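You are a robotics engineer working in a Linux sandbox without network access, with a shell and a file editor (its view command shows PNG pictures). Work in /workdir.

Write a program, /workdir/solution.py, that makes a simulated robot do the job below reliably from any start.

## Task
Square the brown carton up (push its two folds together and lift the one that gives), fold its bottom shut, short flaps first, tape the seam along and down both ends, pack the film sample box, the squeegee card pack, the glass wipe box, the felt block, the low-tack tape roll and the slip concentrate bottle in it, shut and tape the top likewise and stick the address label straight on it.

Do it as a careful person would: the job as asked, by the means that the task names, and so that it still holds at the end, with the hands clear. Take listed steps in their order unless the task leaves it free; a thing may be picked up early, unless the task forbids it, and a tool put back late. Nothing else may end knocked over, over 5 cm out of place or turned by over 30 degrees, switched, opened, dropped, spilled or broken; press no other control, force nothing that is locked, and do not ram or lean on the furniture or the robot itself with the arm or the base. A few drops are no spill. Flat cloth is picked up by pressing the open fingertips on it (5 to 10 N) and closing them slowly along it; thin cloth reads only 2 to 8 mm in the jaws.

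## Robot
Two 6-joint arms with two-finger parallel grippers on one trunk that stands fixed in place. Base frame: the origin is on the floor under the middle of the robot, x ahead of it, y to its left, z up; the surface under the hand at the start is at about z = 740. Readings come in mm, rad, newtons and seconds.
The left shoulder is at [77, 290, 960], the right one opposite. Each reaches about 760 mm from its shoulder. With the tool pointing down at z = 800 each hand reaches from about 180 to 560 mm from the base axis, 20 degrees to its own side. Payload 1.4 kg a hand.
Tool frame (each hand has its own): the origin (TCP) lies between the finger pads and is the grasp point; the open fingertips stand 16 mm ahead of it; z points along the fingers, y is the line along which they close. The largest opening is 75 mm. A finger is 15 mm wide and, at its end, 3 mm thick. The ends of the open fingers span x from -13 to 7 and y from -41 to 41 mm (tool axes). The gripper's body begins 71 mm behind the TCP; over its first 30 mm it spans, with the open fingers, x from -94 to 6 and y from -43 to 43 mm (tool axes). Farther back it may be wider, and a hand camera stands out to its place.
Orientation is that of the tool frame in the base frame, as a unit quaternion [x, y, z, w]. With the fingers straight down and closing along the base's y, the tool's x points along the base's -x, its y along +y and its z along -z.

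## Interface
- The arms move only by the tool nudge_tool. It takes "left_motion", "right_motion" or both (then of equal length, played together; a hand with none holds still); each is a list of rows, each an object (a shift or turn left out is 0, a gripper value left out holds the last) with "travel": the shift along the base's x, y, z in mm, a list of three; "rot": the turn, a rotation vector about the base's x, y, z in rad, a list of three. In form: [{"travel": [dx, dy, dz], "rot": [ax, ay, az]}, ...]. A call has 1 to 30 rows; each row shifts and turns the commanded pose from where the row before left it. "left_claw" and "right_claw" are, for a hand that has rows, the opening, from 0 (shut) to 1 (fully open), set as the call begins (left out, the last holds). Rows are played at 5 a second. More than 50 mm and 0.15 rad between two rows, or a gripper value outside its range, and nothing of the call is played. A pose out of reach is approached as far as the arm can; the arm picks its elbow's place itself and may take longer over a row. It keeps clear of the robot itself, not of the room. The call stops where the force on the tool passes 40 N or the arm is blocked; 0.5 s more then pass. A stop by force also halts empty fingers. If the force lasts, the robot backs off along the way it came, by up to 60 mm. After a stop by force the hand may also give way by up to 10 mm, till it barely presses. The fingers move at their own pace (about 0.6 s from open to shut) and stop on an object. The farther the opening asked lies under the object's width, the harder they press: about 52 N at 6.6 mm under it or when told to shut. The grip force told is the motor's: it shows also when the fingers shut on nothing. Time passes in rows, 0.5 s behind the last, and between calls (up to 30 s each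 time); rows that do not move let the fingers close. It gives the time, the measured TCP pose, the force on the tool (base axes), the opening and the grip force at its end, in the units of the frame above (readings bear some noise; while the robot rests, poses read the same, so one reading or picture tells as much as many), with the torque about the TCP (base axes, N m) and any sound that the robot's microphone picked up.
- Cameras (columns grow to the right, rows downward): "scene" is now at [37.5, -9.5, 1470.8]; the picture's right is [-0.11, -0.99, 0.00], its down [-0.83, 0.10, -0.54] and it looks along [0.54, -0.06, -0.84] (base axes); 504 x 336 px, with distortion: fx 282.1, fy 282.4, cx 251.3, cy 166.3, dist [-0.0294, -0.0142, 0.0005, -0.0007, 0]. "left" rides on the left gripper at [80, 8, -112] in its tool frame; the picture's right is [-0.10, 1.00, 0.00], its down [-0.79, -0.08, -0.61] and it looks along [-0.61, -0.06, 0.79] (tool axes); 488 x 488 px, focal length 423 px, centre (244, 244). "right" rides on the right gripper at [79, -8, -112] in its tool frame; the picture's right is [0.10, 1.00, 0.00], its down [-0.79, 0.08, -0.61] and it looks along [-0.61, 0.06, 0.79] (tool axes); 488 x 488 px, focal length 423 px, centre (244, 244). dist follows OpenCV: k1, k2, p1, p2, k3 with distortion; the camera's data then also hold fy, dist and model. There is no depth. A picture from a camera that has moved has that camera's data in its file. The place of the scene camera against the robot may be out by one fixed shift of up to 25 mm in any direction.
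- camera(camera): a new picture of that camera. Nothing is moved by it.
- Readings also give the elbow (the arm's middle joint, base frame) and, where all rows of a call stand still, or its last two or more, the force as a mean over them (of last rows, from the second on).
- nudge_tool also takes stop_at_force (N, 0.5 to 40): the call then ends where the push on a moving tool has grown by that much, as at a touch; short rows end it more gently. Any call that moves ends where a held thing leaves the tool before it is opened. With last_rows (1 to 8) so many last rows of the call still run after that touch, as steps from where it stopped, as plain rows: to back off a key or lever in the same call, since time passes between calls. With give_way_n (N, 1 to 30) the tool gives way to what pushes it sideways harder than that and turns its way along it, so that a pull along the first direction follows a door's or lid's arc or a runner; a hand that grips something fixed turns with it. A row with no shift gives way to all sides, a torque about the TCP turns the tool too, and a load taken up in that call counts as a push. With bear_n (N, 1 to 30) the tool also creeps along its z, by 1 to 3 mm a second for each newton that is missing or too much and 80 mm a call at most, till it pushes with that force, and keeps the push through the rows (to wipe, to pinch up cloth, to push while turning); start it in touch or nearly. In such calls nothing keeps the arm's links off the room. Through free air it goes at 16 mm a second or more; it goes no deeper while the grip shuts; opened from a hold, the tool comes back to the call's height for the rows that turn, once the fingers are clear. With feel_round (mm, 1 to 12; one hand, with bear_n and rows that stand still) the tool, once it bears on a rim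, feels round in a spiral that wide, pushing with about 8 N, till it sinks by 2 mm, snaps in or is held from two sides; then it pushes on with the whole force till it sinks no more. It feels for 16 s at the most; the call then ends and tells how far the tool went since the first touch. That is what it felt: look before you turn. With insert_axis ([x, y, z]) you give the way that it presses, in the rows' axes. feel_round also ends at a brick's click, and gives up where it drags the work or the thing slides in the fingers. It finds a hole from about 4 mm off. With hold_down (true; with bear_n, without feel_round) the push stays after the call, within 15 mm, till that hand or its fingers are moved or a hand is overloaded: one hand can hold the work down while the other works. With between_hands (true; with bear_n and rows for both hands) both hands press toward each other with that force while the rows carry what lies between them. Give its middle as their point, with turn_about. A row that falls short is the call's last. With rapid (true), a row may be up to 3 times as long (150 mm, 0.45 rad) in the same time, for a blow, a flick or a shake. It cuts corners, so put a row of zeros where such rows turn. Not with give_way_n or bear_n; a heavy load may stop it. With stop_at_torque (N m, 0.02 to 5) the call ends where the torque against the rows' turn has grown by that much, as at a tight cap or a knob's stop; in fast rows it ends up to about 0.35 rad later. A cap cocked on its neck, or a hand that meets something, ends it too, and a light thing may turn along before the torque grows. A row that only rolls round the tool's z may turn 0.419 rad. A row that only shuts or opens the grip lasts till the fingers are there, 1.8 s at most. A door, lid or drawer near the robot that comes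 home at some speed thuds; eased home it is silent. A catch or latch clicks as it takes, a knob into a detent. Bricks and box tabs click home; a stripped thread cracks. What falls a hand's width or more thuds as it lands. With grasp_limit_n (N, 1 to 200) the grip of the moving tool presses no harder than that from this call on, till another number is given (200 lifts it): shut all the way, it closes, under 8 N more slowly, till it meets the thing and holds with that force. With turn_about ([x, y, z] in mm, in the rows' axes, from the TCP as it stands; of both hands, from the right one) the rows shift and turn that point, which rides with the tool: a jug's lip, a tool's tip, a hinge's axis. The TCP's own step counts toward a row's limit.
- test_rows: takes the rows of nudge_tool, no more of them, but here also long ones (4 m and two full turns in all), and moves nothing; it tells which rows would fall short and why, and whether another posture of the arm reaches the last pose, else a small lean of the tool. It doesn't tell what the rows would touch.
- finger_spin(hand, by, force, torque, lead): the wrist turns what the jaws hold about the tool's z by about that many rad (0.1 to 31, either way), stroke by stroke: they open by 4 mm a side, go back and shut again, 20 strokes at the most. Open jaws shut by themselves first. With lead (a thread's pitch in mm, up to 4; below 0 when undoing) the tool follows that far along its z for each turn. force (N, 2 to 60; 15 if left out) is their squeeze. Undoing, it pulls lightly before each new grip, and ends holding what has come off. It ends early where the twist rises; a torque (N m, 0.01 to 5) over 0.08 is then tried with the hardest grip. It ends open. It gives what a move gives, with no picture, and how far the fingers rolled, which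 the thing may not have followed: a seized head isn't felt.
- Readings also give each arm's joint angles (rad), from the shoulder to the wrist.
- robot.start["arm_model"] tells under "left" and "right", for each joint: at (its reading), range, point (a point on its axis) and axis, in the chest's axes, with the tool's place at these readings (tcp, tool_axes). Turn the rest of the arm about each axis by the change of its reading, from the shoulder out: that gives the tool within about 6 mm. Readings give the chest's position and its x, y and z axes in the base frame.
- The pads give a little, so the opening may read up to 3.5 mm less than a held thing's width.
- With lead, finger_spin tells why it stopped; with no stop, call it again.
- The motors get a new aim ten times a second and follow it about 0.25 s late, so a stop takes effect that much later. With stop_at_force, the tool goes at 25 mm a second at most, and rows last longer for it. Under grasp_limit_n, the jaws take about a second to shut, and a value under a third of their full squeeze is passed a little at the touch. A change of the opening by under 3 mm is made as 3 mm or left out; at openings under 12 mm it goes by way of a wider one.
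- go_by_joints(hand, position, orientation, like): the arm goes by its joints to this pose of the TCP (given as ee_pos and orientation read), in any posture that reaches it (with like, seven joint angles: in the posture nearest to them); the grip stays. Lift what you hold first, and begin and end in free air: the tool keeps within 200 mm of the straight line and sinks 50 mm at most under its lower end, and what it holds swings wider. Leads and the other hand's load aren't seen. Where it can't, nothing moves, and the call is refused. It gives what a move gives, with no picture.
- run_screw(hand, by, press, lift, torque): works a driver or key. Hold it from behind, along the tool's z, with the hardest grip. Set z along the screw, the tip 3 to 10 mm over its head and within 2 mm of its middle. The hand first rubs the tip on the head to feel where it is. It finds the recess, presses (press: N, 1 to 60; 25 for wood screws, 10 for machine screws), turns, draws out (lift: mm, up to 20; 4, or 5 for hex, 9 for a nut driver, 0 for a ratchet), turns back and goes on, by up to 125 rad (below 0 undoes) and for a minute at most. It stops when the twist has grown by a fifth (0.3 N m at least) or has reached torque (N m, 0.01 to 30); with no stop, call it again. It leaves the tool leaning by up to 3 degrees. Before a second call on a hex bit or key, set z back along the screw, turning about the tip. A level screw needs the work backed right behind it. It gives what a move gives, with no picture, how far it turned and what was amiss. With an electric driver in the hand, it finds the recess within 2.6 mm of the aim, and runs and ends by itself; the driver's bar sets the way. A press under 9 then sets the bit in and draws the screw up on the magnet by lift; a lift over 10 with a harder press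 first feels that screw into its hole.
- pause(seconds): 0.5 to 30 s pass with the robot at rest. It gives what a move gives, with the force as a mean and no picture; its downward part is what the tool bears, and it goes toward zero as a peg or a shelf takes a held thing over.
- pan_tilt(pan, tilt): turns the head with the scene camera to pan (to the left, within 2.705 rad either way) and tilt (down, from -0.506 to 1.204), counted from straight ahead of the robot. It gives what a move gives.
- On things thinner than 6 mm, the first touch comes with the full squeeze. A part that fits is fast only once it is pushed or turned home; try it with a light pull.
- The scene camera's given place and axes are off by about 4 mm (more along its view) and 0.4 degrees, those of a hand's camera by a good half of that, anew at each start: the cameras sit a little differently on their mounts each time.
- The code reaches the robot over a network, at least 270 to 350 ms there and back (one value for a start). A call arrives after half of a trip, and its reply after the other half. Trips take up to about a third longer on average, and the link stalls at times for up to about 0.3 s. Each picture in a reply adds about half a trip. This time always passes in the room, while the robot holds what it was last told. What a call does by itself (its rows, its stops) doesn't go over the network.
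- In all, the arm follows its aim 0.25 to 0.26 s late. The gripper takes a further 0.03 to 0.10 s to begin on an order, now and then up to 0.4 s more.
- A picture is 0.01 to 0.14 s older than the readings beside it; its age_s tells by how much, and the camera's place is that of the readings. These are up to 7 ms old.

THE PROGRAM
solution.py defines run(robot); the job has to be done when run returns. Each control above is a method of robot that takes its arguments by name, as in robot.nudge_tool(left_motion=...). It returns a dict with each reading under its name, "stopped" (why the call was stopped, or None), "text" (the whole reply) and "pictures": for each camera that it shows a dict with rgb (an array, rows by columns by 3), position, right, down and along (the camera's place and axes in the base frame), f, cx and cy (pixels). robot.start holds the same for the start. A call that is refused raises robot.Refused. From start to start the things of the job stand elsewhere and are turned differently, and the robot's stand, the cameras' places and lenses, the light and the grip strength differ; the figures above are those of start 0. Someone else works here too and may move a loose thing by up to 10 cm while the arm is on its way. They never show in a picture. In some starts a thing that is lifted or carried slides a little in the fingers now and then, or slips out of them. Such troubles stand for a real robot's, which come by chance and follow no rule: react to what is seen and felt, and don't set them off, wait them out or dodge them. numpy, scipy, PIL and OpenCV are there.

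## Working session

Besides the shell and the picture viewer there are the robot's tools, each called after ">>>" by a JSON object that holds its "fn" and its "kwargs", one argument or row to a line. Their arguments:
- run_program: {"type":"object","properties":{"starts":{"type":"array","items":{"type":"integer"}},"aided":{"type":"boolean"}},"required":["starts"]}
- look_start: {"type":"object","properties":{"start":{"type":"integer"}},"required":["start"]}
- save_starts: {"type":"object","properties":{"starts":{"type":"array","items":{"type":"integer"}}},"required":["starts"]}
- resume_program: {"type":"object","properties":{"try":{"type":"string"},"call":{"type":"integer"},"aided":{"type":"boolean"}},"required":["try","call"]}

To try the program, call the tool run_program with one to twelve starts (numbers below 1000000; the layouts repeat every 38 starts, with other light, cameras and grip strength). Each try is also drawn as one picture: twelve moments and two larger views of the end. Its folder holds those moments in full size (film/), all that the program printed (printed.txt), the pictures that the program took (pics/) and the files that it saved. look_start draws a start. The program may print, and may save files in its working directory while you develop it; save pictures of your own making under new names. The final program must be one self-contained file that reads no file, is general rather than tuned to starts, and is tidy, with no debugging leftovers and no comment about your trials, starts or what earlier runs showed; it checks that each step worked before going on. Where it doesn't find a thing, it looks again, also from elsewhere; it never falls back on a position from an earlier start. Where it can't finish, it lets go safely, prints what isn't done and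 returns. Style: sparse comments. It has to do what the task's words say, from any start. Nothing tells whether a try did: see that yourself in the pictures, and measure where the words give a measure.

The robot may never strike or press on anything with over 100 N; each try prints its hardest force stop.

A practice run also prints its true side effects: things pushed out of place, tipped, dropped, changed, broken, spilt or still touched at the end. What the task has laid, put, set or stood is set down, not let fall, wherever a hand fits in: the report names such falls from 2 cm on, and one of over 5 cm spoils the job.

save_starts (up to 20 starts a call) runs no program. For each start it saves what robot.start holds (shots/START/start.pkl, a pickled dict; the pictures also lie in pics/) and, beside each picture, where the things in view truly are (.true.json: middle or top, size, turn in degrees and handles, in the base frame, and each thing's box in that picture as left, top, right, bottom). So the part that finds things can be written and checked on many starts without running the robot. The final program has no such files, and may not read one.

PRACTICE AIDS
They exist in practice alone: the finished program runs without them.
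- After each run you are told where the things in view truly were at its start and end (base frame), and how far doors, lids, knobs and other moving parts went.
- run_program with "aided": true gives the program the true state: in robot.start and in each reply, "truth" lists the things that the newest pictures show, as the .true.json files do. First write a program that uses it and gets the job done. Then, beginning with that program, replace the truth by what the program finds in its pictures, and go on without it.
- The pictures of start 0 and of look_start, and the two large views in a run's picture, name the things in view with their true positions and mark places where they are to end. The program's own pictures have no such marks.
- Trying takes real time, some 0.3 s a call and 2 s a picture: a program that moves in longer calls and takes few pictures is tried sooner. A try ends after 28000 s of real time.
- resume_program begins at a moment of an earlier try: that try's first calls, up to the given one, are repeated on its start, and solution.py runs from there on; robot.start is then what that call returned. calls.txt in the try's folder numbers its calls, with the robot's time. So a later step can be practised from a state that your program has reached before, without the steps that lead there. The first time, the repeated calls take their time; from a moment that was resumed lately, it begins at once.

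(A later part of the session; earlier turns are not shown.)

```bash
cd /workdir && ls && cat src/ORDER && wc -l src/*.py
```

```text
__pycache__
ck
exp
pics
runs
shots
solution.py
src
start0
tools
v
src/geom.py src/cam.py src/see.py src/room.py src/bot.py src/shapes.py src/fold.py src/square.py src/tape.py src/turn.py src/pack.py src/label.py src/find.py src/sight.py src/job.py
    29 src/base0.py
   296 src/bot.py
    87 src/cam.py
   211 src/dev.py
   146 src/find.py
   191 src/fold.py
   128 src/geom.py
    54 src/job.py
    74 src/label.py
   234 src/pack.py
   129 src/room.py
   186 src/see.py
    81 src/shapes.py
   233 src/sight.py
   156 src/square.py
   154 src/tape.py
    69 src/turn.py
  2458 total
```

```bash
cd /workdir && cat src/bot.py
```

```text
# ---------------------------------------------------------------- motion

class Trouble(Exception):
    pass


TIP = vec(0, 0, 16)
STIFFNESS = vec(80, 80, 80, 10, 10, 10)
LAG = np.radians([0.25, 0.6, 0.55, 0.35, 0.5, 0.4])
PLAY = np.radians([0.16, 0.04, 0.02, 0.04, 0.04, 0.05])
FLEX = np.radians([0.0, -0.05, -0.03, -0.66, -0.95, -0.1])
# An arm's errors: joint zeros, extra flex of four joints, the shift and turn of its foot, and those of its camera.
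SKEW_USUAL = np.r_[np.radians([0, 0.3, -0.15]), np.zeros(9), -1.7, 0, rad(-0.88), np.zeros(7)]
SKEW_SPREAD = np.r_[np.radians([0.4, 0.4, 0.35, 2.6, 1.3, 2.4, 0.015, 0.04, 0.15, 0.2]),
                    8, 2.5, 2, np.radians([0.2, 0.35, 0.25]), 1.6, 1.3, 4.5, np.radians([0.15, 0.1, 0.15])]


def small(x):
    return pose(x[:3], Rotation.from_rotvec(x[3:6]).as_matrix())


def twist(T):
    return np.r_[T[:3, 3], rotvec(T)]


def joint_axes(side, q):
    s = SIGN[side]
    shoulder, elbow, wrist, palm, T = arm_points(side, q)
    t = vec(s * math.sin(q[0]), math.cos(q[0]), 0)
    axes = np.array([-s * EZ, t, t, t, s * unit(np.cross(palm - wrist, t)), -s * T[:3, 2]])
    return np.array([vec(60, s * 300, 960), shoulder, elbow, wrist, palm, palm]), axes, T


def torques(side, q, point, force):
    """Joint torques (N m) made by a force at a point."""
    origins, axes, _ = joint_axes(side, q)
    return (np.cross(point - origins, force) * axes).sum(1) / 1000


def own_weight(side, q):
    shoulder, elbow, wrist, palm, T = arm_points(side, q)
    origins, axes, _ = joint_axes(side, q)
    total = np.zeros(6)
    for count, mass, point in ((2, 1.2, (shoulder + elbow) / 2), (3, 1.0, (elbow + wrist) / 2), (4, 0.45, wrist),
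                               (5, 0.4, palm), (6, 0.7, apply(T, (-38, 0, -95)))):
        total[:count] += (np.cross(point - origins, -9.81e-3 * mass * EZ) * axes).sum(1)[:count]
    return total


class Arm:
    """One arm: what it was told, and how its true pose differs from its readings."""

    def __init__(self, side, reading):
        self.side = side
        self.skew = SKEW_USUAL
        self.sent = reading
        self.way = np.zeros(6)
        self.trim = np.zeros(6)
        self.load = (0.0, np.zeros(3))
        self.press, self.contact = np.zeros(3), TIP
        self.opening, self.holds = 75.0, np.zeros((0, 4))
        self.aim = self.true(reading)

    def balls(self, Q, opening=None, fingers=True):
        hand = hand_balls(self.side, self.opening if opening is None else opening, fingers)
        return arm_balls(self.side, Q, np.r_[hand, self.holds])

    def carried(self, q):
        """Joint torques from the thing in the hand and from the push that is asked for."""
        weight, centre = self.load
        if not weight and not self.press.any():
            return np.zeros(6)
        T = arm_points(self.side, q)[4]
        return torques(self.side, q, apply(T, centre), -weight * EZ) + torques(self.side, q, apply(T, self.contact), -self.press)

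    def bent(self, q, skew, way):
        flex = FLEX + np.r_[0, skew[6:10], 0]
        return skew[:6] - flex * (own_weight(self.side, q) + self.carried(q)) - PLAY * way

    def mount(self, skew):
        foot = pose((60, SIGN[self.side] * 300, 960))
        return foot @ small(skew[10:16]) @ inv(foot)

    def true(self, reading, skew=None, way=None):
        skew, way = self.skew if skew is None else skew, self.way if way is None else way
        q = solve_arm(self.side, reading)[0]
        bent = arm_points(self.side, q + self.bent(q, skew, way))[4]
        return self.mount(skew) @ bent @ inv(arm_points(self.side, q)[4]) @ reading

    def joints(self, T):
        """Motor angles that bring the tool truly to T, and their distance from the limits."""
        q, margin = solve_arm(self.side, inv(self.mount(self.skew)) @ T)
        reach = min(q[2] - FORE_BEND - 0.15, margin if q[2] <= FORE_BEND + 1e-6 else 9)
        q = q - self.bent(q, self.skew, self.way)
        return q, float(min((q - LOW).min(), (HIGH - q).min(), reach))

    def reached(self, q):
        return self.true(arm_points(self.side, q)[4])

    def order(self, T, press):
        """The pose to command next, with friction and load allowed for."""
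        step = self.joints(T)[0] - self.joints(self.aim)[0]
        self.way = np.clip(self.way + step / rad(0.15), -1, 1)
        self.trim = self.trim * np.exp(-abs(step) / 0.12)
        self.aim, self.press = T, press
        q = self.joints(T)[0]
        q = q + LAG * self.way + self.trim - self.carried(q) / STIFFNESS
        self.sent = arm_points(self.side, np.clip(q, LOW + 0.012, HIGH - 0.012))[4]
        return self.sent


class Bot:
    """Both arms, moved in true base coordinates."""

    def __init__(self, robot):
        self.robot = robot
        self.last = robot.start
        self.arm = {h: Arm(h, self.reading(h)) for h in SIDES}
        self.solids = {}
        self.heard = ''

    def reading(self, h):
        return pose(self.last[h + '_ee_pos'], Rotation.from_quat(self.last[h + '_orientation']).as_matrix())

    def at(self, h):
        return self.arm[h].true(self.reading(h))

    def aim(self, h):
        return self.arm[h].aim

    def width(self, h):
        return self.last[h + '_width']

    def error(self, h):
        return self.at(h)[:3, 3] - self.aim(h)[:3, 3]

    def push(self, h):
        """The outer force on the tool, from how far the joints stand off their aims."""
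        arm = self.arm[h]
        q = solve_arm(h, self.reading(h))[0]
        off = (q - solve_arm(h, arm.sent)[0] + LAG * arm.way) * STIFFNESS - arm.carried(q)
        point = apply(self.at(h), arm.contact)
        J = np.column_stack([torques(h, q, point, e) for e in np.eye(3)])
        noise = LAG * STIFFNESS
        return np.linalg.lstsq(J / noise[:, None], off / noise, rcond=None)[0] - arm.press

    def move(self, left=None, right=None, speed=180.0, spin=0.6, claw=None, rest=0, press=None, least=1, **options):
        """Play lists of poses, both hands in step; returns why it stopped early, or None."""
        paths = {h: [p] if isinstance(p, np.ndarray) else list(p) for h, p in zip(SIDES, (left, right)) if p is not None}
        for h in [*(claw or {}), *(press or {})]:
            paths.setdefault(h, [self.aim(h)])
        tracks = {h: [self.aim(h)] for h in paths}
        for k in range(max(len(p) for p in paths.values())):
            ends = {h: (tracks[h][-1], p[min(k, len(p) - 1)]) for h, p in paths.items()}
            n = max(max(norm(b[:3, 3] - a[:3, 3]) / speed, norm(rotvec(b @ inv(a))) / spin) for a, b in ends.values())
            n = max(1, math.ceil(5 * n - 1e-6), least)
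            for h, (a, b) in ends.items():
                tracks[h] += [blend(a, b, (i + 1) / n) for i in range(n)]
        for h, t in tracks.items():
            t += [t[-1]] * rest
            worst = min((self.arm[h].joints(T) for T in t), key=lambda a: a[1])
            if worst[1] < -0.01: print('  !! margin', h, round(worst[1], 2), [round(float(a), 2) for a in worst[0]]) #DEV
        count = len(next(iter(tracks.values()))) - 1
        chunk = math.ceil(count / math.ceil(count / 26))
        rise = np.minimum(np.arange(count + 1) / (count - rest), 1)[:, None]
        for h in tracks:
            now = self.arm[h].press
            tracks[h] = list(zip(tracks[h], now + rise * (np.asarray((press or {}).get(h, now)) - now)))
        for i in range(0, count, chunk):
            stop = self.play({h: t[i:i + chunk + 1] for h, t in tracks.items()}, claw or {}, options)
            if stop:
                return stop
        return None

    def play(self, tracks, claw, options):
        orders = {h: [self.arm[h].sent] + [self.arm[h].order(*step) for step in t[1:]] for h, t in tracks.items()}
        while len(next(iter(orders.values()))) > 1:
            fine = {h: o[:1] for h, o in orders.items()}
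            for k in range(len(next(iter(orders.values()))) - 1):
                n = max(max(norm(o[k + 1][:3, 3] - o[k][:3, 3]) / 49.5, norm(rotvec(o[k + 1] @ inv(o[k]))) / 0.149) for o in orders.values())
                n = max(1, math.ceil(n))
                for h, o in orders.items():
                    fine[h] += [blend(o[k], o[k + 1], (i + 1) / n) for i in range(n)]
            call = {h + '_motion': [{'travel': (B[:3, 3] - A[:3, 3]).tolist(), 'rot': rotvec(B @ inv(A)).tolist()}
                                    for A, B in zip(o[:30], o[1:31])] for h, o in fine.items()}
            call.update({h + '_claw': float(np.clip(w / 75.0, 0, 1)) for h, w in claw.items()})
            self.last = self.robot.nudge_tool(**call, **options)
            for h, w in claw.items():
                self.arm[h].opening = max(w, min(self.width(h), self.arm[h].opening))
            self.heard += ' '.join(re.findall(r'heard: ([^\n]*)', self.last['text']))
            self.log(tracks) #DEV
            stop = self.last['stopped'] or ('out of reach' if 'out of reach' in self.last['text'] else None)
            if not stop:
                orders = {h: o[30:] for h, o in fine.items()}
            elif 'left the tool' in stop and not any(self.arm[h].load[0] for h in tracks):
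                row = int(re.search(r'row (\d+)', stop)[1])
                orders = {h: [self.reading(h)] + o[min(row, len(o) - 1):] for h, o in fine.items()}
            else:
                for h in tracks:
                    self.resync(h)
                return stop
        return None

    def pause(self, seconds):
        self.last = self.robot.pause(seconds=seconds)

    def resync(self, h):
        arm = self.arm[h]
        arm.sent, arm.way, arm.trim, arm.press = self.reading(h), np.zeros(6), np.zeros(6), np.zeros(3)
        arm.aim = self.at(h)

    def settle(self, *hands, within=1.5, tries=3):
        """In free air: trim the orders till the hands are where they were sent."""
        for _ in range(tries):
            off = [h for h in hands if norm(self.error(h)) > within]
            if not off:
                break
            for h in off:
                arm = self.arm[h]
                arm.trim = np.clip(arm.trim + 0.8 * (arm.joints(arm.aim)[0] - solve_arm(h, self.reading(h))[0]), -0.15, 0.15)
            self.move(**{h: self.aim(h) for h in off})

    def posture(self, h, T=None):
        return solve_arm(h, self.aim(h) if T is None else T)[0]

    def gaps(self, h, Q, skip=(), other=None, opening=None, instead=None):
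        """Least distance of an arm from the room and from the other arm, for each posture."""
        mine = centres, radii = self.arm[h].balls(Q, opening, 'fingers' not in skip)
        solids = [s for name, group in {**self.solids, **(instead or {})}.items() if name not in skip for s in group]
        gap = (distances(centres, solids) - radii).min(1)
        gap = np.minimum(gap, (distances(centres[:, 2:], BODY) - radii[2:]).min(1) - 5)
        gap = np.minimum(gap, ball_gaps((centres[:, :2], radii[:2]), (centres[:, 9:], radii[9:])))
        if 'table' not in skip:
            gap = np.minimum(gap, (centres[..., 2] - radii).min(1) - TABLE)
        if 'arm' not in skip:
            gap = np.minimum(gap, ball_gaps(mine, self.arm[OTHER[h]].balls(self.posture(OTHER[h]) if other is None else other)) - 5)
        return gap

    def merit(self, h, poses, enough=25.0, **how):
        """How well an arm can take these poses, in mm of clearance; negative where it cannot."""
        solved = [self.arm[h].joints(T) for T in poses]
        slack = min(m for _, m in solved) - 0.03
        if slack < 0:
            return 100 * slack - 100
        return min(float(self.gaps(h, np.array([self.posture(h, T) for T in poses]), **how).min()), 200 * slack, enough)

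    def travel(self, left=None, right=None, claw=None, clear=28.0, speed=240.0):
        """Go to poses through free air, round whatever is known to stand in the way."""
        goals = {h: T for h, T in zip(SIDES, (left, right)) if T is not None}
        claw = claw or {}
        ends = {h: (self.posture(h), self.posture(h, T)) for h, T in goals.items()}

        def test(h, other=None):
            opening = max(self.arm[h].opening, claw.get(h, 0))
            (a, b), need = ends[h], self.gaps(h, np.array(ends[h]), other=other, opening=opening) - 1
            limit = min(0.12, *[(np.minimum(q - LOW, HIGH - q)).min() - 1e-3 for q in ends[h]])

            def free(Q):
                least = np.minimum(*[k + 0.2 * np.linalg.norm((Q - q) * REACH, axis=1) for k, q in zip(need, (a, b))])
                inside = (np.minimum(Q - LOW, HIGH - Q).min(1) > limit) & (Q[:, 2] > min(0.5, a[2], b[2]) - 1e-3)
                return inside & (self.gaps(h, Q, other=other, opening=opening) > np.minimum(clear, least))
            return free
        for order in [list(goals), list(goals)[::-1]][:len(goals)]:
            ways, other = {}, None
            for h in order:
                blocked = self.gaps(h, ends[h][1], skip=[*self.solids, 'table'], other=other)[0] < -3
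                ways[h] = None if blocked else find_way(*ends[h], test(h, other))
                other = ends[h][1]
            if all(ways.values()):
                break
        else:
            raise Trouble('no free way for the %s arm' % ' and '.join(goals))
        paths = {h: self.rows_along(h, ways[h], goals[h], speed) for h in order}
        if len(paths) == 2:
            n = max(map(len, paths.values()))
            both = {h: p + p[-1:] * (n - len(p)) for h, p in paths.items()}
            gaps = ball_gaps(*[self.arm[h].balls(np.array([self.posture(h, T) for T in p])) for h, p in both.items()])
            if gaps.min() > min(50.0, gaps[0] - 1, gaps[-1] - 1):
                return self.move(**both, claw=claw, speed=245, spin=0.745)
        for h, path in paths.items():
            stop = self.move(**{h: path}, claw={k: w for k, w in claw.items() if k == h}, speed=245, spin=0.745)
            if stop:
                return stop
        return None

    def rows_along(self, h, way, goal, speed):
        """Poses a row apart along a joint-space path, easing off at its corners."""
        poses = []
        for a, b in zip(way, way[1:]):
            Ts = [arm_points(h, q)[4] for q in np.linspace(a, b, 9)]
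            n = 8 * max(max(norm(B[:3, 3] - A[:3, 3]), 300 * norm(rotvec(B @ inv(A)))) for A, B in zip(Ts, Ts[1:])) / (0.17 * speed)
            steps = np.linspace(0, 1, math.ceil(n + 1e-6) + 1)[1:]
            poses += [arm_points(h, a + (b - a) * t)[4] for t in steps]
        return poses[:-1] + [goal]
```

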